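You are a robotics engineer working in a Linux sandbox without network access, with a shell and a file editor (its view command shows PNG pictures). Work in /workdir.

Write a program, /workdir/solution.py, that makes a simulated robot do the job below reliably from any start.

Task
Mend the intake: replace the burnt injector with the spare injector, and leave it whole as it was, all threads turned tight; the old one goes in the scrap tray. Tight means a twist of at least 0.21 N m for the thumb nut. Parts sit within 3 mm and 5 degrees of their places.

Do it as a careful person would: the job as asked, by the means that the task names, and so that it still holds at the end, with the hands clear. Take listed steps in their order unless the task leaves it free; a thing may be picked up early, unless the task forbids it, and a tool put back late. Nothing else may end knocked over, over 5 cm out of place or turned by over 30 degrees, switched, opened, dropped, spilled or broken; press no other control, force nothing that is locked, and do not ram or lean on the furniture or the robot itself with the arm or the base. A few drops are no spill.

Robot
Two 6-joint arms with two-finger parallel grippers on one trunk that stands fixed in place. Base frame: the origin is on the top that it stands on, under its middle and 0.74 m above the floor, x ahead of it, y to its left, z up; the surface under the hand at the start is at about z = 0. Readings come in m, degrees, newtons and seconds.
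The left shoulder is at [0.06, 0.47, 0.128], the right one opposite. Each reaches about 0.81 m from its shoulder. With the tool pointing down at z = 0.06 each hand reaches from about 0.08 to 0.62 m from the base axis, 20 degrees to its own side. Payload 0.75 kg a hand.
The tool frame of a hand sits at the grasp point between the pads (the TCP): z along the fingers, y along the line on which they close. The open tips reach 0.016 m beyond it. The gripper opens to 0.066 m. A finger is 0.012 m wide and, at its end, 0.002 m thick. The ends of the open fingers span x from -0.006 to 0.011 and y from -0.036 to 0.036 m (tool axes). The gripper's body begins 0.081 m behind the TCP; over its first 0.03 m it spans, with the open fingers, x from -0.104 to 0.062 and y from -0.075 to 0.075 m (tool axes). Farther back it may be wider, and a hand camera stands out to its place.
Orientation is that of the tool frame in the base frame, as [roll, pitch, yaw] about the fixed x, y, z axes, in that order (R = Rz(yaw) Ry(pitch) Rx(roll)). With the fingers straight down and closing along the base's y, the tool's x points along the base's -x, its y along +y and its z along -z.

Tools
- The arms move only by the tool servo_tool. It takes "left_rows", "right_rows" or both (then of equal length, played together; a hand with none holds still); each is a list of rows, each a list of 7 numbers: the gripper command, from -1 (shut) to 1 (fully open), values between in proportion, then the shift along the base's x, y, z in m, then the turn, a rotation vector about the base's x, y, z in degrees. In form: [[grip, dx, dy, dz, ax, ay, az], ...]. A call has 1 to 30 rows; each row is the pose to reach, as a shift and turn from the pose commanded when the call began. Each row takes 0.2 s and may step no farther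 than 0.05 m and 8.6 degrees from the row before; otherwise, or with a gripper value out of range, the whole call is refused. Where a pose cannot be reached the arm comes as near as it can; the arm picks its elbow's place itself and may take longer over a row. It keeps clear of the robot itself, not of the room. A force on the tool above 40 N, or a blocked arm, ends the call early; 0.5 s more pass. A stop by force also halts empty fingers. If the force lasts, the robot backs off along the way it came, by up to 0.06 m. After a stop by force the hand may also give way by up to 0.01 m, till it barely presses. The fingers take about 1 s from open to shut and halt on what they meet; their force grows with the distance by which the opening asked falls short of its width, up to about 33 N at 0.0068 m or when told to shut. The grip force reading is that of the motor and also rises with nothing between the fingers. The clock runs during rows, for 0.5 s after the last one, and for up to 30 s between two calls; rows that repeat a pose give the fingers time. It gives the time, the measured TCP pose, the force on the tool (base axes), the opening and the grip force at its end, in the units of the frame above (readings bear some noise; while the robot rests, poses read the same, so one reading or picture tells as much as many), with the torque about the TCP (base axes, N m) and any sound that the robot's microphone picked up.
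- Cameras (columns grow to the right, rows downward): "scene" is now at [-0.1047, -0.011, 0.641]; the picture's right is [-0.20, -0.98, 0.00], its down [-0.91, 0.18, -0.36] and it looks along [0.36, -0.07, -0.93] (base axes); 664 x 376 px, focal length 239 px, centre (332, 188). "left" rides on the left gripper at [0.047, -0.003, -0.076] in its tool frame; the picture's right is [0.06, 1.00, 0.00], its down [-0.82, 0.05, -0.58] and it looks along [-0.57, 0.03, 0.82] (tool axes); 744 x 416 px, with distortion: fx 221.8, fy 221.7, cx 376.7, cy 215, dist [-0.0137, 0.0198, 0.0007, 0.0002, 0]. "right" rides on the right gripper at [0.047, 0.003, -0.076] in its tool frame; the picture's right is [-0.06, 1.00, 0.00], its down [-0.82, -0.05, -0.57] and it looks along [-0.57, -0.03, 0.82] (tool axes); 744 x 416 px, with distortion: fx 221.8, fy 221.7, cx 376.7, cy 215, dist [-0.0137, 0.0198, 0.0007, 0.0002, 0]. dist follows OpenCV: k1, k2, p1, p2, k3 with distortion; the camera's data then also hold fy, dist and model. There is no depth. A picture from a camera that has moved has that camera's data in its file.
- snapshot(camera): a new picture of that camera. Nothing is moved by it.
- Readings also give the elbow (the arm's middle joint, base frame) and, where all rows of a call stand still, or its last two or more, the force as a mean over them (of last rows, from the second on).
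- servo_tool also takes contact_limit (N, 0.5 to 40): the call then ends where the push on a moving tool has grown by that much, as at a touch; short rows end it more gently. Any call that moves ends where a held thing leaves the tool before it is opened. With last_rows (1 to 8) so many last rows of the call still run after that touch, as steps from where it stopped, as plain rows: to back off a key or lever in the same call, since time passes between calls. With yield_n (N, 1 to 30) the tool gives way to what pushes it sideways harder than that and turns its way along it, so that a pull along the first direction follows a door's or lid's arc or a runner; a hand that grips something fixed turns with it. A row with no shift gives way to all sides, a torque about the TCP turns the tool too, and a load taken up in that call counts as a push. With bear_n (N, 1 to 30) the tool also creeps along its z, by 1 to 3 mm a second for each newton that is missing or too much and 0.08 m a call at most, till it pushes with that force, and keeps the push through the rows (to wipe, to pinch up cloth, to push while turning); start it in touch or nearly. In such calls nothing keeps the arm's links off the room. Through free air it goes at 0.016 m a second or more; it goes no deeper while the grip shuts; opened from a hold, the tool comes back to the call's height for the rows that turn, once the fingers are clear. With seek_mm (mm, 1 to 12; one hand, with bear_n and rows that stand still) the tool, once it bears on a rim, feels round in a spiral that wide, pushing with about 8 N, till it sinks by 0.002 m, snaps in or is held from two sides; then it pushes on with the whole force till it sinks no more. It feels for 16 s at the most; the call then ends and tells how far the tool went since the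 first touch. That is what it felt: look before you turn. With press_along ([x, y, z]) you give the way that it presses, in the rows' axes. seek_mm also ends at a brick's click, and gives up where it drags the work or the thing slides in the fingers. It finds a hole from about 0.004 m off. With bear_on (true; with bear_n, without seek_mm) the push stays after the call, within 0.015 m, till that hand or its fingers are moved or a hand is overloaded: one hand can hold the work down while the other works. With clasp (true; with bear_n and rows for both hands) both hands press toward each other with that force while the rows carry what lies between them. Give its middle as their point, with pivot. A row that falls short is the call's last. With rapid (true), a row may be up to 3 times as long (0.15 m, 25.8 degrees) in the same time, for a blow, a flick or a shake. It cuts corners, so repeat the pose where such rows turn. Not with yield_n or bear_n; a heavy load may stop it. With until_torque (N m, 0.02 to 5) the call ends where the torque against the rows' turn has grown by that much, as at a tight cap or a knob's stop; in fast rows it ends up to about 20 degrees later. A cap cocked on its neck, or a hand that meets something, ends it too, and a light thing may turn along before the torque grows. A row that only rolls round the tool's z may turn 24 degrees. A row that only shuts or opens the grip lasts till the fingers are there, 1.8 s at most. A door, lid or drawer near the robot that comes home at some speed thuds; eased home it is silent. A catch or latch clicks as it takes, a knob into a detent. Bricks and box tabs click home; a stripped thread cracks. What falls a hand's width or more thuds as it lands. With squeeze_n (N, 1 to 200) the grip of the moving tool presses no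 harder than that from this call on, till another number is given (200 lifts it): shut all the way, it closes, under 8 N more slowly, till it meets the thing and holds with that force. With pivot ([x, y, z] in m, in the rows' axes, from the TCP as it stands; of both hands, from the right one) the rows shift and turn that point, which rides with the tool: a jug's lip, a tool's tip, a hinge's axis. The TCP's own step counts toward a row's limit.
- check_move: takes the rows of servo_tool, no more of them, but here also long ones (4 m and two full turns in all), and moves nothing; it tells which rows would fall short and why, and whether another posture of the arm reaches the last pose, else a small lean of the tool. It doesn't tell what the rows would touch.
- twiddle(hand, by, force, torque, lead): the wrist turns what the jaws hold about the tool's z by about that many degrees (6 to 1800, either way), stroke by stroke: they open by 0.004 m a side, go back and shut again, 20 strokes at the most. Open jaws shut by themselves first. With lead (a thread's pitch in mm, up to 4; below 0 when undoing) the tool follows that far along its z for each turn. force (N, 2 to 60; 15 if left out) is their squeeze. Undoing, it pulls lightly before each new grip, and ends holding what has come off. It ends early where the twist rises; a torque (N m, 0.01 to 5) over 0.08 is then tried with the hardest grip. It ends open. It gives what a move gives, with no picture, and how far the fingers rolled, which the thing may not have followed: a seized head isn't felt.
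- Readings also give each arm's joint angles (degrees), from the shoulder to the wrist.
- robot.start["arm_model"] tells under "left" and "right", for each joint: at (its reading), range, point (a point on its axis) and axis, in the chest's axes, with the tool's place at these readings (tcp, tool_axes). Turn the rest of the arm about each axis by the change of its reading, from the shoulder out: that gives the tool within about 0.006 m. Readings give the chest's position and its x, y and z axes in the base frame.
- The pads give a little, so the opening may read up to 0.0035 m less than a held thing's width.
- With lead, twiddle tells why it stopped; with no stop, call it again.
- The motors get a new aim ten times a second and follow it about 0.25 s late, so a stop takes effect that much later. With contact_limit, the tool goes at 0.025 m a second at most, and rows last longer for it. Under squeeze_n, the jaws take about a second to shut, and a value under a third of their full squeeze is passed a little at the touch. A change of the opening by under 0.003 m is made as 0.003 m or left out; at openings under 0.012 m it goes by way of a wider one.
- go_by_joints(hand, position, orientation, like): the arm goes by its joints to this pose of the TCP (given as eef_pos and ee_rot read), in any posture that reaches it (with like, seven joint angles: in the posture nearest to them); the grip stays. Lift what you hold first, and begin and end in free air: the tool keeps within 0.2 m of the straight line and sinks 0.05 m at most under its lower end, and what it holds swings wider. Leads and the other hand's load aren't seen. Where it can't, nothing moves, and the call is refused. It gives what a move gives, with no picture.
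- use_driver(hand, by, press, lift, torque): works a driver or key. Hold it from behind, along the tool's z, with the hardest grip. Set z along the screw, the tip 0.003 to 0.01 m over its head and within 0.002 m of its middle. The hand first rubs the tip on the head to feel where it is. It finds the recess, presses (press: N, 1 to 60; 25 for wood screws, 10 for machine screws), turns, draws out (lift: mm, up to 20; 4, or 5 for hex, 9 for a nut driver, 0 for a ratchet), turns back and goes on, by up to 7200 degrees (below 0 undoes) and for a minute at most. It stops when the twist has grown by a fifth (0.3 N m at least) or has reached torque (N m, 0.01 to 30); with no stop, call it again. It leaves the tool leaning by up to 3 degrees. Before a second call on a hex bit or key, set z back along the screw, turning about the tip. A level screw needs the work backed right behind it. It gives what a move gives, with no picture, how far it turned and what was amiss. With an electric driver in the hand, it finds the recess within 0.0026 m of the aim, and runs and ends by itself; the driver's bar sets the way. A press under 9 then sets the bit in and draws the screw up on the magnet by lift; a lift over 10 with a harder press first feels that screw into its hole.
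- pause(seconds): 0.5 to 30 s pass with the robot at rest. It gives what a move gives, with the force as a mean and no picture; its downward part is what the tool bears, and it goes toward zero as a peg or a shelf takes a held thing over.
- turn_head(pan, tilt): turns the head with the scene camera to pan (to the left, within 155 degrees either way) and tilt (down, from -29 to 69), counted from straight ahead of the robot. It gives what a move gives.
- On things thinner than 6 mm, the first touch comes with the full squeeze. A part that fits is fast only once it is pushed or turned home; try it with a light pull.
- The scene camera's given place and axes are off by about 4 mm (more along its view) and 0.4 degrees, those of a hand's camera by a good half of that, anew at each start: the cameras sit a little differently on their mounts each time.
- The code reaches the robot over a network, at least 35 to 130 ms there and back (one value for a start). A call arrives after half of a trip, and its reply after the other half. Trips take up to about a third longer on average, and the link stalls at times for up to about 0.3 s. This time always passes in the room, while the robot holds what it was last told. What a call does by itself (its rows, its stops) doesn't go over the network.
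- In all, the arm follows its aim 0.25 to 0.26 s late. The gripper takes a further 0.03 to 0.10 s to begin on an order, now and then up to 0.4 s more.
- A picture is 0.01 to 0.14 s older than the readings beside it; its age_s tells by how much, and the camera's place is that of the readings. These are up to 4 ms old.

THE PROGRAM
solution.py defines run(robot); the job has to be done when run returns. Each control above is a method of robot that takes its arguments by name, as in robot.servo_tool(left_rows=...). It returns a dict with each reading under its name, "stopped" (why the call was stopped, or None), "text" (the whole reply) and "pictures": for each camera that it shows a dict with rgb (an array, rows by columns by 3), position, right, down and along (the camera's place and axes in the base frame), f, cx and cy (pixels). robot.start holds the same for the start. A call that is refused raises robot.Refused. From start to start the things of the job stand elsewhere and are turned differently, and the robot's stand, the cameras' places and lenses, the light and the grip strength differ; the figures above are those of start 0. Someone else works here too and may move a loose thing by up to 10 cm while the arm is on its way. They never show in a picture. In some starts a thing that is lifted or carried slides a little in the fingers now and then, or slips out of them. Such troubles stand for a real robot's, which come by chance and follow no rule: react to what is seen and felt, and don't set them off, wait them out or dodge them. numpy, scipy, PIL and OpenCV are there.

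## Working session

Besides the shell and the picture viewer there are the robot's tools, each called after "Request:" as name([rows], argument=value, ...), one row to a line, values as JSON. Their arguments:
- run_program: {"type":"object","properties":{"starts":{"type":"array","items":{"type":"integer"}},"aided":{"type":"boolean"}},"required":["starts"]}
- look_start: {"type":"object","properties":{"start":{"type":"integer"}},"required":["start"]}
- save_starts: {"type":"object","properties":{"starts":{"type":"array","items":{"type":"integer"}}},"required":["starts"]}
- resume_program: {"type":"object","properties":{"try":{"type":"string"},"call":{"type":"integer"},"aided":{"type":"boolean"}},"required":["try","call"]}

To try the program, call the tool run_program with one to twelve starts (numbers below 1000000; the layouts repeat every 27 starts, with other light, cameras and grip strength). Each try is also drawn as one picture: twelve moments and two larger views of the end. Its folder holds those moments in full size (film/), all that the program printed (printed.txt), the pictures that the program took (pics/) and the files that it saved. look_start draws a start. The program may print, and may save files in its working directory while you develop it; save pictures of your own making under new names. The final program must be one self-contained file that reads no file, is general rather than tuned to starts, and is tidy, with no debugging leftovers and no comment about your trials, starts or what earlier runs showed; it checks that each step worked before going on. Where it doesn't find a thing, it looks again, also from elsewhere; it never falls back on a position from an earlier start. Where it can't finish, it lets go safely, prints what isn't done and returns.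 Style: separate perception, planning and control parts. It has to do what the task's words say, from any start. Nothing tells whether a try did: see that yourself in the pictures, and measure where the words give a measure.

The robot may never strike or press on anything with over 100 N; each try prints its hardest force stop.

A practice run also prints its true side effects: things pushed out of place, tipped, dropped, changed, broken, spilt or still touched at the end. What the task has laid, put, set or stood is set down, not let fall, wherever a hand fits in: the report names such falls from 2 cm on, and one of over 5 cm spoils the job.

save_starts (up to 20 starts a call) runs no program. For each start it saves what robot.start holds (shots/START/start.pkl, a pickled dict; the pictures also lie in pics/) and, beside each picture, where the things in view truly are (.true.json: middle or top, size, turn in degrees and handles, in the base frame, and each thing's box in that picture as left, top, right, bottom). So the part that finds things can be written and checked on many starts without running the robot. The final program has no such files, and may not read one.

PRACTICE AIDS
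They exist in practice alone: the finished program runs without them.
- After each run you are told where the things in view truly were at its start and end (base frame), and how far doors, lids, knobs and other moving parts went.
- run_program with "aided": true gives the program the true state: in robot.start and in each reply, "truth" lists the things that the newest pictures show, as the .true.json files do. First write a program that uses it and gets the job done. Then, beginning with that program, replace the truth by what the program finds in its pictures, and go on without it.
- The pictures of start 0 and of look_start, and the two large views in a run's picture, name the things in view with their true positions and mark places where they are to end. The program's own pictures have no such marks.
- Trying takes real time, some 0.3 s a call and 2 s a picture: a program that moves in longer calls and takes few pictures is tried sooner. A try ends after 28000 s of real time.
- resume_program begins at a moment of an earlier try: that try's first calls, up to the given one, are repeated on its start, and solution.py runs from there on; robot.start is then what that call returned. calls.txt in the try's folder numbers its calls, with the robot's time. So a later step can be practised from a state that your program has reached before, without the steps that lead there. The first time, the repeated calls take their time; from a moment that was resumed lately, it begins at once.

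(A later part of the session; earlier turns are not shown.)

```bash
cd /workdir/dev; ls -la . src; cat src/10_geometry.py src/20_solids.py src/25_things.py
```

```text
.:
total 160
drwxr-xr-x 4 agent agent 4096 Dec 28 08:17 .
drwxr-xr-x 7 agent agent 4096 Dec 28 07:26 ..
-rw-r--r-- 1 agent agent  472 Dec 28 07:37 FP.pkl
-rw-r--r-- 1 agent agent 1622 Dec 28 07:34 P1.pkl
-rw-r--r-- 1 agent agent 1916 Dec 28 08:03 P2.pkl
-rw-r--r-- 1 agent agent  789 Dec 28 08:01 an1.py
-rw-r--r-- 1 agent agent  128 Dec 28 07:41 b.sh
-rw-r--r-- 1 agent agent 3363 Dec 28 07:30 ba0.py
-rw-r--r-- 1 agent agent 3364 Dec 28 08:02 c2.py
-rw-r--r-- 1 agent agent 1665 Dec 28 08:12 c3.py
-rw-r--r-- 1 agent agent 2144 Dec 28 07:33 calib.py
-rw-r--r-- 1 agent agent  943 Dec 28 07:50 dbg.py
-rw-r--r-- 1 agent agent  848 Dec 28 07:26 e1.py
-rw-r--r-- 1 agent agent 1243 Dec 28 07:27 e2.py
-rw-r--r-- 1 agent agent 1171 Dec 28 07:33 e3.py
-rw-r--r-- 1 agent agent 1059 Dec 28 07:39 e4.py
-rw-r--r-- 1 agent agent  997 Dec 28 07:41 e5.py
-rw-r--r-- 1 agent agent 1898 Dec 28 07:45 e6.py
-rw-r--r-- 1 agent agent 2780 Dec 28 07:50 e7.py
-rw-r--r-- 1 agent agent 3429 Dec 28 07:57 e8.py
-rw-r--r-- 1 agent agent 4824 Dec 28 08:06 e9.py
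-rw-r--r-- 1 agent agent 1906 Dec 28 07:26 explib.py
-rw-r--r-- 1 agent agent  582 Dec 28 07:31 lay.py
-rw-r--r-- 1 agent agent  847 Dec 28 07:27 mont.py
-rw-r--r-- 1 agent agent 3809 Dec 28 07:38 pm.py
-rw-r--r-- 1 agent agent  751 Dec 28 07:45 sheet.py
drwxr-xr-x 2 agent agent 4096 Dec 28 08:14 src
drwxr-xr-x 2 agent agent 4096 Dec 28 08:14 src_old1
-rw-r--r-- 1 agent agent  676 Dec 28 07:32 t1.py
-rw-r--r-- 1 agent agent  763 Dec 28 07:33 t2.py
-rw-r--r-- 1 agent agent 1341 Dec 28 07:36 t3.py
-rw-r--r-- 1 agent agent 1618 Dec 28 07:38 t4.py
-rw-r--r-- 1 agent agent  960 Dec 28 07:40 t5.py
-rw-r--r-- 1 agent agent 1325 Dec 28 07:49 t6.py
-rw-r--r-- 1 agent agent 2097 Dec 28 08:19 tf.py
-rw-r--r-- 1 agent agent  204 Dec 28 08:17 tfa.sh
-rw-r--r-- 1 agent agent  463 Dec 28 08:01 z1.py
-rw-r--r-- 1 agent agent  289 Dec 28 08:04 z2.py
-rw-r--r-- 1 agent agent  568 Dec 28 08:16 z3.py

src:
total 68
drwxr-xr-x 2 agent agent  4096 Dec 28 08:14 .
drwxr-xr-x 4 agent agent  4096 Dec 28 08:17 ..
-rw-r--r-- 1 agent agent  2550 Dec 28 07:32 10_geometry.py
-rw-r--r-- 1 agent agent  6742 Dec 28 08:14 20_solids.py
-rw-r--r-- 1 agent agent  4114 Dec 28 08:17 25_things.py
-rw-r--r-- 1 agent agent 10654 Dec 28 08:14 30_views.py
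-rw-r--r-- 1 agent agent  7584 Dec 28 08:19 35_find.py
-rw-r--r-- 1 agent agent  3033 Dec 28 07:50 40_arm.py
-rw-r--r-- 1 agent agent  2875 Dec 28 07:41 50_calib.py
-rw-r--r-- 1 agent agent  8960 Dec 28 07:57 60_control.py
import itertools
from dataclasses import dataclass, field

import cv2
import numpy as np
from scipy.spatial import ConvexHull
from scipy.spatial.transform import Rotation

# ======================================================================================
# Geometry: poses are 4 x 4 matrices, lengths are metres, angles are degrees
# ======================================================================================

MM = 0.001
X, Y, Z = np.eye(3)


def unit(vector):
    vector = np.asarray(vector, float)
    return vector / np.maximum(np.linalg.norm(vector, axis=-1, keepdims=True), 1e-12)


def norm(vector):
    return float(np.linalg.norm(vector))


def wrap(angle):
    return (angle + 180.0) % 360.0 - 180.0


def rotation(vector):
    return Rotation.from_rotvec(np.asarray(vector, float), degrees=True).as_matrix()


def rotation_vector(matrix):
    return Rotation.from_matrix(matrix[:3, :3]).as_rotvec(degrees=True)


def pose(position=(0.0, 0.0, 0.0), axes=None):
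    result = np.eye(4)
    result[:3, 3] = position
    if axes is not None:
        result[:3, :3] = axes
    return result


def upright(position, yaw=0.0):
    return pose(position, rotation(yaw * Z))


def inverse(frame):
    return pose(-frame[:3, :3].T @ frame[:3, 3], frame[:3, :3].T)


def apply(frame, points):
    return np.asarray(points, float) @ frame[:3, :3].T + frame[:3, 3]


def shifted(frame, shift):
    return pose(frame[:3, 3] + shift, frame[:3, :3])


def turn_about(point, vector):
    axes = rotation(vector)
    return pose(point - axes @ point, axes)


def heading(vector):
    return float(np.degrees(np.arctan2(vector[1], vector[0])))


def angle_between(first, second):
    return float(np.degrees(np.arctan2(norm(np.cross(first, second)), np.dot(first, second))))


def swing(first, second):
    """The shortest rotation vector that takes one direction to another."""
    return unit(np.cross(first, second)) * angle_between(first, second)


def axes_along(direction):
    """Some right-handed axes whose z is the given direction."""
    z = unit(direction)
    x = unit(np.cross(Y if abs(z[1]) < 0.9 else X, z))
    return np.column_stack([x, np.cross(z, x), z])


def difference(goal, now):
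    """Shift and rotation vector, in the parent frame, that take one pose to another."""
    return goal[:3, 3] - now[:3, 3], rotation_vector(goal[:3, :3] @ now[:3, :3].T)


def between(first, second, share):
    shift, turn = difference(second, first)
    return pose(first[:3, 3] + share * shift, rotation(share * turn) @ first[:3, :3])


# ======================================================================================
# Perception, part 1: the shapes of the things
# ======================================================================================

class Rod:
    """A round cylinder between two points, given in millimetres."""

    def __init__(self, start, end, radius, colour, spacing=1.6):
        start, end = np.array(start, float) * MM, np.array(end, float) * MM
        self.frame = pose(start, axes_along(end - start))
        self.inverse = inverse(self.frame)
        self.length, self.radius = norm(end - start), radius * MM
        self.middle, self.extent = (start + end) / 2, np.hypot(self.length / 2, self.radius)
        sides = np.array([-1, 1]) * self.radius
        self.corners = apply(self.frame, list(itertools.product(sides, sides, (0, self.length))))
        self.colour = np.array(colour, float)
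        self.around = max(10, int(2 * np.pi * radius / spacing))
        self.along = int(self.length / MM / spacing)

    def distance(self, points):
        local = apply(self.inverse, points)
        radial = np.hypot(local[:, 0], local[:, 1]) - self.radius
        axial = np.abs(local[:, 2] - self.length / 2) - self.length / 2
        return np.where((radial > 0) & (axial > 0), np.hypot(radial, axial), np.maximum(radial, axial))

    def hit(self, eye, rays):
        """Distance along each ray (inf for a miss) and the normal where it hits."""
        o, d = apply(self.inverse, eye), rays @ self.frame[:3, :3]
        a = np.maximum(d[:, 0] ** 2 + d[:, 1] ** 2, 1e-12)
        b = d[:, :2] @ o[:2]
        square = b * b - a * (o[:2] @ o[:2] - self.radius ** 2)
        root = np.sqrt(np.maximum(square, 0))
        dz = np.where(np.abs(d[:, 2]) < 1e-9, 1e-9, d[:, 2])
        low, high = -o[2] / dz, (self.length - o[2]) / dz
        wall, lid = (-b - root) / a, np.minimum(low, high)
        enter = np.maximum(wall, lid)
        leave = np.minimum((-b + root) / a, np.maximum(low, high))
        radial = (o + enter[:, None] * d) * [1, 1, 0] / self.radius
        normal = np.where((wall > lid)[:, None], radial, -np.sign(dz)[:, None] * Z)
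        hits = (square > 0) & (enter < leave) & (enter > 0)
        return np.where(hits, enter, np.inf), normal @ self.frame[:3, :3].T

    def outline(self, eye):
        """Points on the rims and flanks as seen from the eye, and the tangents there."""
        o = apply(self.inverse, eye)
        angles = np.arange(self.around) * 2 * np.pi / self.around
        ring = np.column_stack([np.cos(angles), np.sin(angles), 0 * angles])
        points = [self.radius * ring, self.radius * ring + self.length * Z]
        tangents = [np.cross(Z, ring)] * 2
        half = np.arccos(min(1.0, self.radius / max(norm(o[:2]), 1e-9)))
        heights = (np.arange(self.along) + 0.5)[:, None] / max(self.along, 1) * self.length
        for angle in np.arctan2(o[1], o[0]) + np.array([-half, half]):
            points.append(self.radius * np.array([np.cos(angle), np.sin(angle), 0]) + heights * Z)
            tangents.append(np.tile(Z, (self.along, 1)))
        return apply(self.frame, np.vstack(points)), np.vstack(tangents) @ self.frame[:3, :3].T


class Hull:
    """The convex hull of some corners, given in millimetres."""

    def __init__(self, corners, colour, spacing=2.5):
        self.corners = np.array(corners, float) * MM
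        self.middle = self.corners.mean(0)
        self.extent = np.linalg.norm(self.corners - self.middle, axis=1).max()
        self.colour = np.array(colour, float)
        hull = ConvexHull(self.corners)
        self.planes = np.unique(np.round(hull.equations, 7), axis=0)
        edges = set()
        for face, neighbours in enumerate(hull.neighbors):
            for other in neighbours:
                if hull.equations[face, :3] @ hull.equations[other, :3] < 0.999:
                    edges.add(tuple(sorted(set(hull.simplices[face]) & set(hull.simplices[other]))))
        marks = []
        for a, b in sorted(edges):
            count = int(norm(self.corners[b] - self.corners[a]) / MM / spacing)
            marks += [(a, b, (k + 0.5) / count) for k in range(count)]
        self.marks = np.array(marks).reshape(-1, 3)

    def distance(self, points):
        return (points @ self.planes[:, :3].T + self.planes[:, 3]).max(1)

    def hit(self, eye, rays):
        slope = rays @ self.planes[:, :3].T
        slope = np.where(np.abs(slope) < 1e-9, 1e-9, slope)
        crossing = -(self.planes[:, :3] @ eye + self.planes[:, 3]) / slope
        entries = np.where(slope < 0, crossing, -np.inf)
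        enter, leave = entries.max(1), np.where(slope > 0, crossing, np.inf).min(1)
        hits = (enter < leave) & (enter > 0)
        return np.where(hits, enter, np.inf), self.planes[entries.argmax(1), :3]

    def outline(self, _eye):
        a, b = (self.corners[self.marks[:, k].astype(int)] for k in (0, 1))
        return a + self.marks[:, 2:] * (b - a), unit(b - a)


def box(xs, ys, zs, colour, spacing=2.5, frame=None):
    corners = np.array(list(itertools.product(xs, ys, zs)), float)
    return Hull(corners if frame is None else apply(frame, corners), colour, spacing)


def peg(x, y, bottom, top, radius, colour, spacing=1.6):
    return Rod((x, y, bottom), (x, y, top), radius, colour, spacing)


@dataclass(eq=False)
class Body:
    """Shapes at a pose in the base frame."""
    shapes: list
    frame: np.ndarray

    def moved(self, motion):
        return Body(self.shapes, motion @ self.frame)

    @property
    def corners(self):
        return apply(self.frame, np.vstack([shape.corners for shape in self.shapes]))

    @property
    def middle(self):
        return apply(self.frame, self.shapes[0].middle)

    def distance(self, points):
        local = apply(inverse(self.frame), points)
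        return np.min([shape.distance(local) for shape in self.shapes], axis=0)


def cast(bodies, eye, rays):
    """Distance (inf for a miss) and expected colour along rays from one point."""
    depth, colour = np.full(len(rays), np.inf), np.zeros((len(rays), 3))
    for body in bodies:
        origin, local = apply(inverse(body.frame), eye), rays @ body.frame[:3, :3]
        for shape in body.shapes:
            way = shape.middle - origin
            gap = way @ way - shape.extent ** 2
            near = np.flatnonzero(local @ way > (np.sqrt(gap) if gap > 0 else -np.inf))
            if len(near):
                distance, normal = shape.hit(origin, local[near])
                nearer = distance < depth[near]
                light = 0.74 + 0.26 * (normal[nearer] @ body.frame[2, :3])
                depth[near[nearer]], colour[near[nearer]] = distance[nearer], light[:, None] * shape.colour
    return depth, colour


BENCH_BLUE, PLATE_GREY, ALLOY, CAP_GREY = (58, 98, 138), (74, 78, 90), (165, 168, 176), (138, 147, 166)
BRASS, BROWN, YELLOW, STEEL = (150, 114, 25), (78, 46, 22), (220, 184, 35), (160, 164, 172)
BLACK, RED, BLUE, SHADE = (16, 16, 19), (190, 24, 28), (40, 88, 128), (25, 28, 33)
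ROBOT_GREY, MAST_BLUE, PAPER = (27, 29, 34), (50, 55, 80), (205, 203, 198)

# The intake's frame stands on the bench under the injector, x toward the flange, y toward the rest.
INTAKE = [
    box((-60, 65), (-85, 75), (0, 12), PLATE_GREY, 4),
    box((-45.2, -19), (26, 66.2), (12, 12.3), RED),
    Rod((-28, 0, 42), (28.3, 0, 42), 22, ALLOY, 2.5),
    box((28.3, 33.4), (-29.3, 29.3), (16.4, 67.3), ALLOY),
    box((35.7, 48.2), (-33.2, 33.2), (12, 72), BLUE),
    Rod((-50, 0, 42), (-28, 0, 42), 25.3, BLACK, 2.5),
    Rod((-43.4, 0, 42), (-34, 0, 42), 26, STEEL, 2.5),
    peg(0, 0, 42, 88, 14.6, ALLOY),
    peg(0, 0, 88, 88.1, 8.2, SHADE),
    peg(0, -36, 12, 122, 8.1, ALLOY),
    peg(0, -36, 122, 140, 2.7, STEEL, 1.0),
    box((-20, 20), (169.6, 270.5), (0, 19.8), CAP_GREY),
    box((-20, 20), (154.2, 285.8), (0, 3), STEEL),
    peg(0, 190, 19.8, 19.9, 8.4, SHADE),
    peg(0, 250, 19.8, 19.9, 8.4, SHADE),
]
REST_HOLES = [pose((0, 0.19, 0.004)), pose((0, 0.25, 0.004))]
NUT = [peg(0, 0, 20.9, 30.8, 14, BRASS), peg(0, 0, 0, 20.9, 7.5, BRASS)]
CAP = [peg(0, 0, 0, 22.7, 11, CAP_GREY), Rod((0, 0, 17.9), (0, 35.8, 17.9), 4.1, CAP_GREY),
       box((-9.6, 9.6), (-36, 0), (1, 7), CAP_GREY, 1.6), peg(0, -36, 1, 7, 9.6, CAP_GREY),
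       peg(0, -36, 7, 7.1, 3.1, SHADE, 1.0)]
TRAY = [box((-68, 68), (-52, 52), (0, 38), RED, 3), box((-75, 75), (-60, 60), (38, 45), RED, 3)]
TRAY_FLOOR = 0.004
TRAY_WALLS = [box((-68, 68), (-52, 52), (0, 4), RED, 99),
              *(box((63 * s, 75 * s), (-60, 60), (0, 45), RED, 99) for s in (-1, 1)),
              *(box((-75, 75), (48 * s, 60 * s), (0, 45), RED, 99) for s in (-1, 1))]
LEAFLET = [Hull([(x, y, z) for x in (-211, 211) for y, z in ((-94, 0), (-92, 0), (55, 264), (57, 264))], PAPER, 6),
           box((-211, 211), (-92, 97), (0, 2), PAPER, 6)]
LEAFLET_SPACE = [Hull([(x, y, z) for x in (-212, 212) for y, z in ((-97, 0), (98, 0), (50, 266), (60, 266))],
                      PAPER, 999)]
MAST = [peg(0, 0, 0, 50, 52, ALLOY, 99), Rod((0, 0, 50), (-140, 0, 455), 32, MAST_BLUE, 99)]
ARM_FOOT = [peg(0, 0, 0, 25, 105, ROBOT_GREY, 99), peg(0, 0, 0, 110, 62, ROBOT_GREY, 99),
            box((-200, -50), (-55, 55), (0, 80), ROBOT_GREY, 99)]


def injector(plastic, metal):
    """An injector on its nozzle, its plug toward -x."""
    plug = pose((0, 0, 35.3), rotation(22.6 * Y))
    return [peg(0, 0, 23, 51.8, 9.8, plastic), peg(0, 0, 1, 23, 7, 0.6 * np.array(metal)),
            peg(0, 0, 51.8, 67.2, 5.8, metal), box((-23.5, 0), (-6.4, 6.4), (-4, 4), plastic, 1.2, plug),
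            box((-24, -23.5), (-4.4, 4.4), (-3.2, 3.2), BLACK, 1.2, plug)]


def finger(side):
    tip = [(x, side * y, 15.5) for x in (-2.2, 7.7) for y in (-0.1, 1.7)]
    root = [(x, side * y, -57) for x in (-26.3, 24.3) for y in (6.4, 27.9)]
    return [Hull(tip + root, ROBOT_GREY, 1.2),
            Rod((18.8, side * 6.2, -51.1), (18.8, side * 23.7, -51.1), 9, ROBOT_GREY, 0.9),
            box((-26, 20), (side * 6.5, side * 23), (-85, -57), ROBOT_GREY, 99)]


FINGERS = {side: finger(side) for side in (-1, 1)}


def finger_bodies(tool, opening):
    return [Body(shapes, tool @ pose(side * opening / 2 * Y)) for side, shapes in FINGERS.items()]


def tipped(height, turn):
    """A way to rest on a level surface: turned from upright, the origin so many millimetres up."""
    return pose(height * MM * Z, rotation(turn))


@dataclass(eq=False)
class Thing:
    """Something to be found: how it looks and rests, the room it takes, and where it is."""
    name: str
    shapes: list
    telltales: list
    rests: list = field(default_factory=lambda: [np.eye(4)])
    solids: list = None
    frame: np.ndarray = None

    @property
    def body(self):
        return Body(self.shapes, self.frame)

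    @property
    def solid(self):
        return Body(self.solids or self.shapes, self.frame)
```

```bash
cd /workdir/dev; cat src/30_views.py src/35_find.py
```

```text
# ======================================================================================
# Perception, part 2: pictures, and fitting shapes to their edges
# ======================================================================================

PIXEL_ORIGIN = 0.5
EDGE_WEIGHT = 0.4


@dataclass
class Edges:
    """Visible edge points of some bodies, with the colours expected on both sides."""
    points: np.ndarray
    normals: np.ndarray
    behind: np.ndarray
    ahead: np.ndarray
    source: np.ndarray

    def pick(self, chosen):
        return Edges(self.points[chosen], self.normals[chosen], self.behind[chosen],
                     self.ahead[chosen], self.source[chosen])


@dataclass
class Match:
    """The motion that lays bodies onto their picture, and how much of their outline agrees."""
    motion: np.ndarray
    share: float
    count: int
    amounts: np.ndarray
    information: np.ndarray


class View:
    """One picture with its lens and the believed pose of its camera."""

    def __init__(self, picture):
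        self.rgb = np.asarray(picture["rgb"])
        axes = np.column_stack([picture["right"], picture["down"], picture["along"]])
        self.frame = pose(picture["position"], Rotation.from_matrix(axes).as_matrix())
        self.focal = np.array([picture["f"], picture.get("fy", picture["f"])], float)
        self.centre = np.array([picture["cx"], picture["cy"]], float) - PIXEL_ORIGIN
        self.lens = np.array(picture.get("dist", np.zeros(5)), float)
        self.size = np.array(self.rgb.shape[1::-1])
        self._blurred = {}

    @property
    def eye(self):
        return self.frame[:3, 3]

    def _distort(self, flat):
        k1, k2, p1, p2, k3 = self.lens
        x, y = flat[..., 0], flat[..., 1]
        r2 = np.minimum(x * x + y * y, 5.0)
        gain = 1 + r2 * (k1 + r2 * (k2 + r2 * k3))
        return np.stack([x * gain + 2 * p1 * x * y + p2 * (r2 + 2 * x * x),
                         y * gain + 2 * p2 * x * y + p1 * (r2 + 2 * y * y)], -1)

    def project(self, points):
        local = (np.asarray(points, float) - self.eye) @ self.frame[:3, :3]
        flat = np.clip(local[..., :2] / np.maximum(local[..., 2:], 1e-4), -9, 9)
        return self._distort(flat) * self.focal + self.centre

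    def rays(self, pixels):
        seen = (np.asarray(pixels, float) - self.centre) / self.focal
        flat = seen.copy()
        for _ in range(8):
            flat += 0.8 * (seen - self._distort(flat))
        return unit(np.concatenate([flat, np.ones_like(flat[..., :1])], -1)) @ self.frame[:3, :3].T

    def on_level(self, pixels, height):
        """Where the rays of some pixels meet a level plane."""
        rays = self.rays(pixels)
        return self.eye + rays * (height - self.eye[2]) / np.minimum(rays[..., 2:], -1e-3)

    def inside(self, pixels, margin=2):
        return np.all((pixels >= margin) & (pixels <= self.size - 1 - margin), axis=-1)

    def colours(self, pixels, blur):
        if blur not in self._blurred:
            self._blurred[blur] = cv2.GaussianBlur(self.rgb.astype(np.float32), (0, 0), blur)
        grid = np.asarray(pixels, np.float32).reshape(len(pixels), -1, 2)
        found = cv2.remap(self._blurred[blur], grid, None, cv2.INTER_LINEAR,
                          borderMode=cv2.BORDER_REPLICATE)
        return found.reshape(*np.shape(pixels)[:-1], 3)

    def trace(self, bodies, pixels):
        """Distance and expected colour at some pixels, with the bench behind the bodies."""
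        rays = self.rays(pixels)
        depth, colour = cast(bodies, self.eye, rays)
        missed = np.isinf(depth)
        depth[missed], colour[missed] = -self.eye[2] / np.minimum(rays[missed, 2], -1e-3), BENCH_BLUE
        return depth, colour

    def edges(self, bodies, others=(), least_contrast=18.0):
        """The edges of the bodies that should show, given the other bodies round them."""
        points, tangents, source = [], [], []
        for number, body in enumerate(bodies):
            eye = apply(inverse(body.frame), self.eye)
            for index, shape in enumerate(body.shapes):
                p, t = shape.outline(eye)
                points.append(apply(body.frame, p))
                tangents.append(t @ body.frame[:3, :3].T)
                source.append(np.column_stack([np.tile([number, index], (len(p), 1)), np.arange(len(p))]))
        points, tangents, source = np.vstack(points), np.vstack(tangents), np.vstack(source)
        pixels = self.project(points)
        along = unit(self.project(points + 1e-4 * tangents) - pixels)
        _, spaced = np.unique(np.column_stack([np.round(pixels / 1.5), source[:, :2]]), axis=0,
                              return_index=True)
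        keep = spaced[self.inside(pixels[spaced], 3)]
        points, pixels, source = points[keep], pixels[keep], source[keep]
        normals = along[keep, ::-1] * [1, -1]
        steps = np.array([-1.3, -0.15, 0.15, 1.3])[:, None, None]
        depth, colour = self.trace([*bodies, *others], (pixels + steps * normals).reshape(-1, 2))
        depth, colour = depth.reshape(4, -1), colour.reshape(4, -1, 3)
        distance = np.linalg.norm(points - self.eye, axis=1)
        exposed = depth[1:3].max(0) > distance - 0.6 * MM
        exposed &= np.abs(depth[1:3] - distance).min(0) < 0.025 * distance
        sharp = np.linalg.norm(colour[2] - colour[1], axis=1) > 0.7 * least_contrast
        plain = np.linalg.norm(colour[3] - colour[0], axis=1) > least_contrast
        plain &= np.sum((colour[3] - colour[0]) * (colour[2] - colour[1]), axis=1) > 0
        return Edges(points, normals, colour[0], colour[3], source).pick(exposed & sharp & plain)

    def strength(self, edges, pixels, blur):
        """How much the picture looks like each expected edge at the pixels (edges, places, 2)."""
        step = max(0.8, blur) * edges.normals[:, None]
        change = self.colours(pixels + step, blur) - self.colours(pixels - step, blur)
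        agreeing = np.einsum("npc,nc->np", change, unit(edges.ahead - edges.behind))
        return np.maximum(agreeing, 0) ** 2 / (np.linalg.norm(change, axis=2) + 1e-6)

    def offsets(self, edges, pixels, reach):
        """For each edge, the way along its normal to the best match and the trust in that match."""
        steps = np.arange(-reach - 0.5, reach + 0.75, 0.5)
        profile = self.strength(edges, pixels[:, None] + steps[:, None] * edges.normals[:, None], 0.7)
        peaks = (profile[:, 1:-1] >= profile[:, :-2]) & (profile[:, 1:-1] > profile[:, 2:])
        worth = peaks * np.sqrt(profile[:, 1:-1]) * np.exp(-0.5 * (steps[1:-1] / reach) ** 2)
        best, rows = worth.argmax(1) + 1, np.arange(len(pixels))
        before, top, after = (profile[rows, best + k] for k in (-1, 0, 1))
        fine = np.clip(0.25 * (after - before) / np.maximum(2 * top - before - after, 1e-6), -0.5, 0.5)
        trust = np.clip((top - 3.0) / 14.0, 0, 1) * (worth.max(1) > 0) * self.inside(pixels)
        return steps[best] + fine, trust


def freedom(pivot, shifts=(), turns=()):
    """Small motions of one standard deviation each: shifts, and turns about the pivot."""
    rows = [np.r_[shift, 0, 0, 0] for shift in shifts]
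    rows += [np.r_[np.cross(pivot, np.radians(turn)), np.radians(turn)] for turn in turns]
    return np.array(rows)


def motion_of(twist, pivot):
    """The finite motion for a twist, exact for turns about the pivot."""
    turn = turn_about(pivot, np.degrees(twist[3:]))
    return shifted(turn, twist[:3] + np.cross(twist[3:], pivot))


def rough_guesses(view, edges, free, pivot, keep):
    """The most promising amounts of the free motions, from a randomised search."""
    random = np.random.default_rng(1)
    edges = edges.pick(random.permutation(len(edges.points))[:220])
    guesses = np.zeros((1, len(free)))
    for spread, blur, survivors in ((1.2, 3.0, 40), (0.4, 2.0, 25), (0.15, 1.2, 12)):
        parents = guesses[random.integers(len(guesses), size=1300)]
        guesses = np.vstack([guesses, parents + spread * random.normal(size=parents.shape)])
        twists = guesses @ free
        turns = Rotation.from_rotvec(twists[:, 3:]).as_matrix()
        moved = np.einsum("gij,nj->ngi", turns, edges.points - pivot) + pivot
        moved += twists[:, :3] + np.cross(twists[:, 3:], pivot)
        score = np.tanh(view.strength(edges, view.project(moved), blur) / 22.0).mean(0)
        guesses = guesses[np.argsort(0.002 * np.sum(guesses ** 2, 1) - score)[:survivors]]
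    chosen = [guesses[0]]
    for guess in guesses[1:]:
        if len(chosen) < keep and min(norm(guess - other) for other in chosen) > 0.8:
            chosen.append(guess)
    return chosen


def refine(view, bodies, others, free, pivot, amounts, reaches=(5.0, 3.0, 2.0)):
    """Robust least squares on the distances between expected and seen edges."""
    information = np.eye(len(free))
    for reach in reaches:
        start = motion_of(amounts @ free, pivot)
        edges = view.edges([body.moved(start) for body in bodies], others)
        if len(edges.points) < 8:
            return Match(start, 0.0, 0, amounts, information)
        home = apply(inverse(start), edges.points)
        for _ in range(3):
            points = apply(motion_of(amounts @ free, pivot), home)
            pixels = view.project(points)
            wanted, trust = view.offsets(edges, pixels, reach)
            speeds = free[None, :, :3] + np.cross(free[None, :, 3:], points[:, None])
            slopes = (view.project(points[:, None] + 1e-3 * speeds) - pixels[:, None]) / 1e-3
            slopes = np.einsum("nkc,nc->nk", slopes, edges.normals)
            step = np.zeros(len(free))
            for _ in range(4):
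                weights = EDGE_WEIGHT * trust / (1 + ((wanted - slopes @ step) / (0.25 * reach)) ** 2)
                information = slopes.T @ (weights[:, None] * slopes) + np.eye(len(free))
                step = np.linalg.solve(information, slopes.T @ (weights * wanted) - amounts)
            amounts = amounts + step
    share = np.mean(trust * np.exp(-0.5 * ((wanted - slopes @ step) / 0.8) ** 2))
    return Match(motion_of(amounts @ free, pivot), float(share), len(trust), amounts, information)


def fit(view, bodies, others, pivot, free, search=True):
    """Move the bodies together, within the given freedom, onto their edges in the picture."""
    guesses = [np.zeros(len(free))]
    if search:
        edges = view.edges(bodies, others)
        if len(edges.points) >= 8:
            guesses += rough_guesses(view, edges, free, pivot, 2)
    return max((refine(view, bodies, others, free, pivot, guess) for guess in guesses),
               key=lambda match: match.share)


# ======================================================================================
# Perception, part 3: finding things by their colours
# ======================================================================================

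def tone(colour):
    """The logarithm of brightness, and two axes of hue."""
    red, green, blue = np.moveaxis(np.asarray(colour, float), -1, 0)
    light = (red + green + blue) / 3 + 12
    return np.stack([np.log(light), (red - green) / light, (blue - (red + green) / 2) / light], -1)


def likeness(seen, expected, spread=0.11):
    """1 where two tones agree; a hue may be paler or deeper more easily than it may be another."""
    error, depth = seen - expected, np.linalg.norm(expected[..., 1:], axis=-1)
    along = np.sum(error[..., 1:] * unit(expected[..., 1:]), -1)
    across = np.sum(error[..., 1:] ** 2, -1) - along ** 2
    return np.exp(-0.5 * ((error[..., 0] / 0.55) ** 2 + (along / (spread + 0.3 * depth)) ** 2
                          + across / (spread + 0.14 * depth) ** 2))


class Region:
    """The convex outline of some points on the bench."""

    def __init__(self, points):
        self.sides = ConvexHull(np.asarray(points)[:, :2]).equations

    def depth(self, points):
        """How far inside the outline points lie."""
        return -(np.asarray(points)[..., :2] @ self.sides[:, :2].T + self.sides[:, 2]).max(-1)


@dataclass
class Sighting:
    """A thing's pose in a picture, with how well its colours and its edges bear that out."""
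    frame: np.ndarray
    evidence: float
    colour: float
    share: float

    @property
    def sure(self):
        return self.evidence > 0 and self.colour > 0.0 and self.share > 0.3

    @property
    def worth(self):
        return self.evidence * self.share


class Finder:
    """Looks for things in one picture, given the bodies that are known already."""

    def __init__(self, view, known):
        self.view, self.known = view, known
        self.grid = np.stack(np.meshgrid(*map(np.arange, view.size)), -1).astype(float)
        self.rays = view.rays(self.grid)
        self.tones = tone(cv2.GaussianBlur(view.rgb, (0, 0), 0.6))
        bench = tone(BENCH_BLUE)
        bluish = (self.tones[..., 2] > 0.25) & (self.tones[..., 1] < -0.2)
        if bluish.mean() > 0.02:
            usual = np.median(self.tones[bluish], axis=0)
            self.tones -= (usual - bench) * [0.8, 0.2, 0.2]
            bench = bench + (usual - bench) * [0.2, 0.8, 0.8]
        self.bench = likeness(self.tones, bench, 0.02)
        depth, colour = cast(known, view.eye, self.rays.reshape(-1, 3))
        self.depth = depth.reshape(self.bench.shape)
        explained = likeness(self.tones, tone(colour).reshape(self.tones.shape)) * np.isfinite(self.depth)
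        self.background = np.maximum(np.maximum(self.bench, explained), 0.15)
        self.counts = np.ones(self.bench.shape, bool)

    def bench_places(self):
        """Points of the robot's own bench that show bare."""
        places = self.view.on_level(self.grid, 0.0)
        near = (np.abs(places[..., 0] - 0.1) < 0.7) & (np.abs(places[..., 1]) < 0.62)
        blue = cv2.morphologyEx(np.uint8((self.bench > 0.2) & near), cv2.MORPH_OPEN, np.ones((9, 9)))
        return places[::2, ::2][blue[::2, ::2] > 0]

    def keep_to(self, region):
        """Leave out the pixels whose rays end beyond a region of the bench."""
        self.counts = region.depth(self.view.on_level(self.grid, 0.0)) > 0

    def evidence(self, body):
        """The log odds of the body against what else would show there: in all, and for each pixel."""
        pixels = self.view.project(body.corners)
        low = np.clip(pixels.min(0), 0, self.view.size).astype(int)
        high = np.clip(pixels.max(0) + 2, 0, self.view.size).astype(int)
        stride = max(1, int(np.sqrt(np.prod(high - low) / 900)))
        window = np.s_[low[1]:high[1]:stride, low[0]:high[0]:stride]
        depth, colour = cast([body], self.view.eye, self.rays[window].reshape(-1, 3))
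        shown = (depth < self.depth[window].ravel()) & self.counts[window].ravel()
        if not shown.any():
            return 0.0, -1.0
        expected = tone(colour[shown])
        alike = likeness(self.tones[window].reshape(-1, 3)[shown], expected)
        odds = np.log((0.15 + alike) / (0.15 + self.background[window].ravel()[shown]))
        weights = 0.3 + np.minimum(np.linalg.norm(expected[:, 1:], axis=1), 1.0)
        return float(odds @ weights * stride ** 2), float(odds @ weights / weights.sum())

    def blobs(self, colour):
        """The middles of the unexplained patches of a colour, the largest first."""
        mask = (likeness(self.tones, tone(0.9 * np.array(colour))) > 1.3 * self.background) & self.counts
        _, _, stats, middles = cv2.connectedComponentsWithStats(np.uint8(mask))
        largest = 1 + np.argsort(-stats[1:, cv2.CC_STAT_AREA])
        return middles[largest[stats[largest, cv2.CC_STAT_AREA] >= 4]]

    def guesses(self, thing, region, ground):
        """Poses that put a telltale of the thing on a blob of its colour."""
        for (point, colour), rest in itertools.product(thing.telltales, thing.rests):
            height, blobs = apply(rest, point)[2], self.blobs(colour)
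            for blob in blobs[region.depth(self.view.on_level(blobs, height)) > 0][:7]:
                place = self.view.on_level(blob, height + ground(self.view.on_level(blob, height)))
                for yaw in range(0, 360, 20):
                    turned = upright((0, 0, 0), yaw) @ rest
                    yield shifted(turned, place - apply(turned, point))

    def climb(self, thing, frame):
        """Slide and turn a guess on the bench while its evidence grows."""
        random = np.random.default_rng(2)
        best = self.evidence(Body(thing.shapes, frame))[0]
        for scale in np.geomspace(1.0, 0.1, 70):
            shift, turn = np.split(scale * random.normal(size=3), [2])
            motion = turn_about(Body(thing.shapes, frame).middle, 12 * turn * Z)
            trial = shifted(motion @ frame, 0.25 * thing.shapes[0].extent * np.r_[shift, 0])
            evidence = self.evidence(Body(thing.shapes, trial))[0]
            if evidence > best:
                frame, best = trial, evidence
        return frame

    def confirm(self, thing, frame, shift=4 * MM, turn=8.0, lift=0.5 * MM):
        """Fit the thing's edges near a pose."""
        body = Body(thing.shapes, frame)
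        turns = [turn * Z] + ([] if abs(frame[2, 2]) > 0.9 else [6 * frame[:3, 2], 4 * np.cross(Z, frame[:3, 2])])
        free = freedom(body.middle, [shift * X, shift * Y, lift * Z], turns)
        match = fit(self.view, [body], self.known, body.middle, free)
        return Sighting(match.motion @ frame, *self.evidence(body.moved(match.motion)), match.share)

    def find(self, thing, region, ground):
        """The best sighting of a thing anywhere in the picture, or None."""
        ranked = sorted(self.guesses(thing, region, ground), key=lambda f: -self.evidence(Body(thing.shapes, f))[0])
        chosen = []
        for frame in ranked:
            apart = (difference(frame, other) for other in chosen)
            if len(chosen) < 5 and all(norm(turn) > 50 or norm(shift) > 0.1 for shift, turn in apart):
                chosen.append(frame)
        size = thing.shapes[0].extent
        sightings = [self.confirm(thing, self.climb(thing, frame), 2 * MM + 0.04 * size, min(10.0, 0.4 / size))
                     for frame in chosen]
        return max((s for s in sightings if s.sure), key=lambda s: s.worth, default=None)
```

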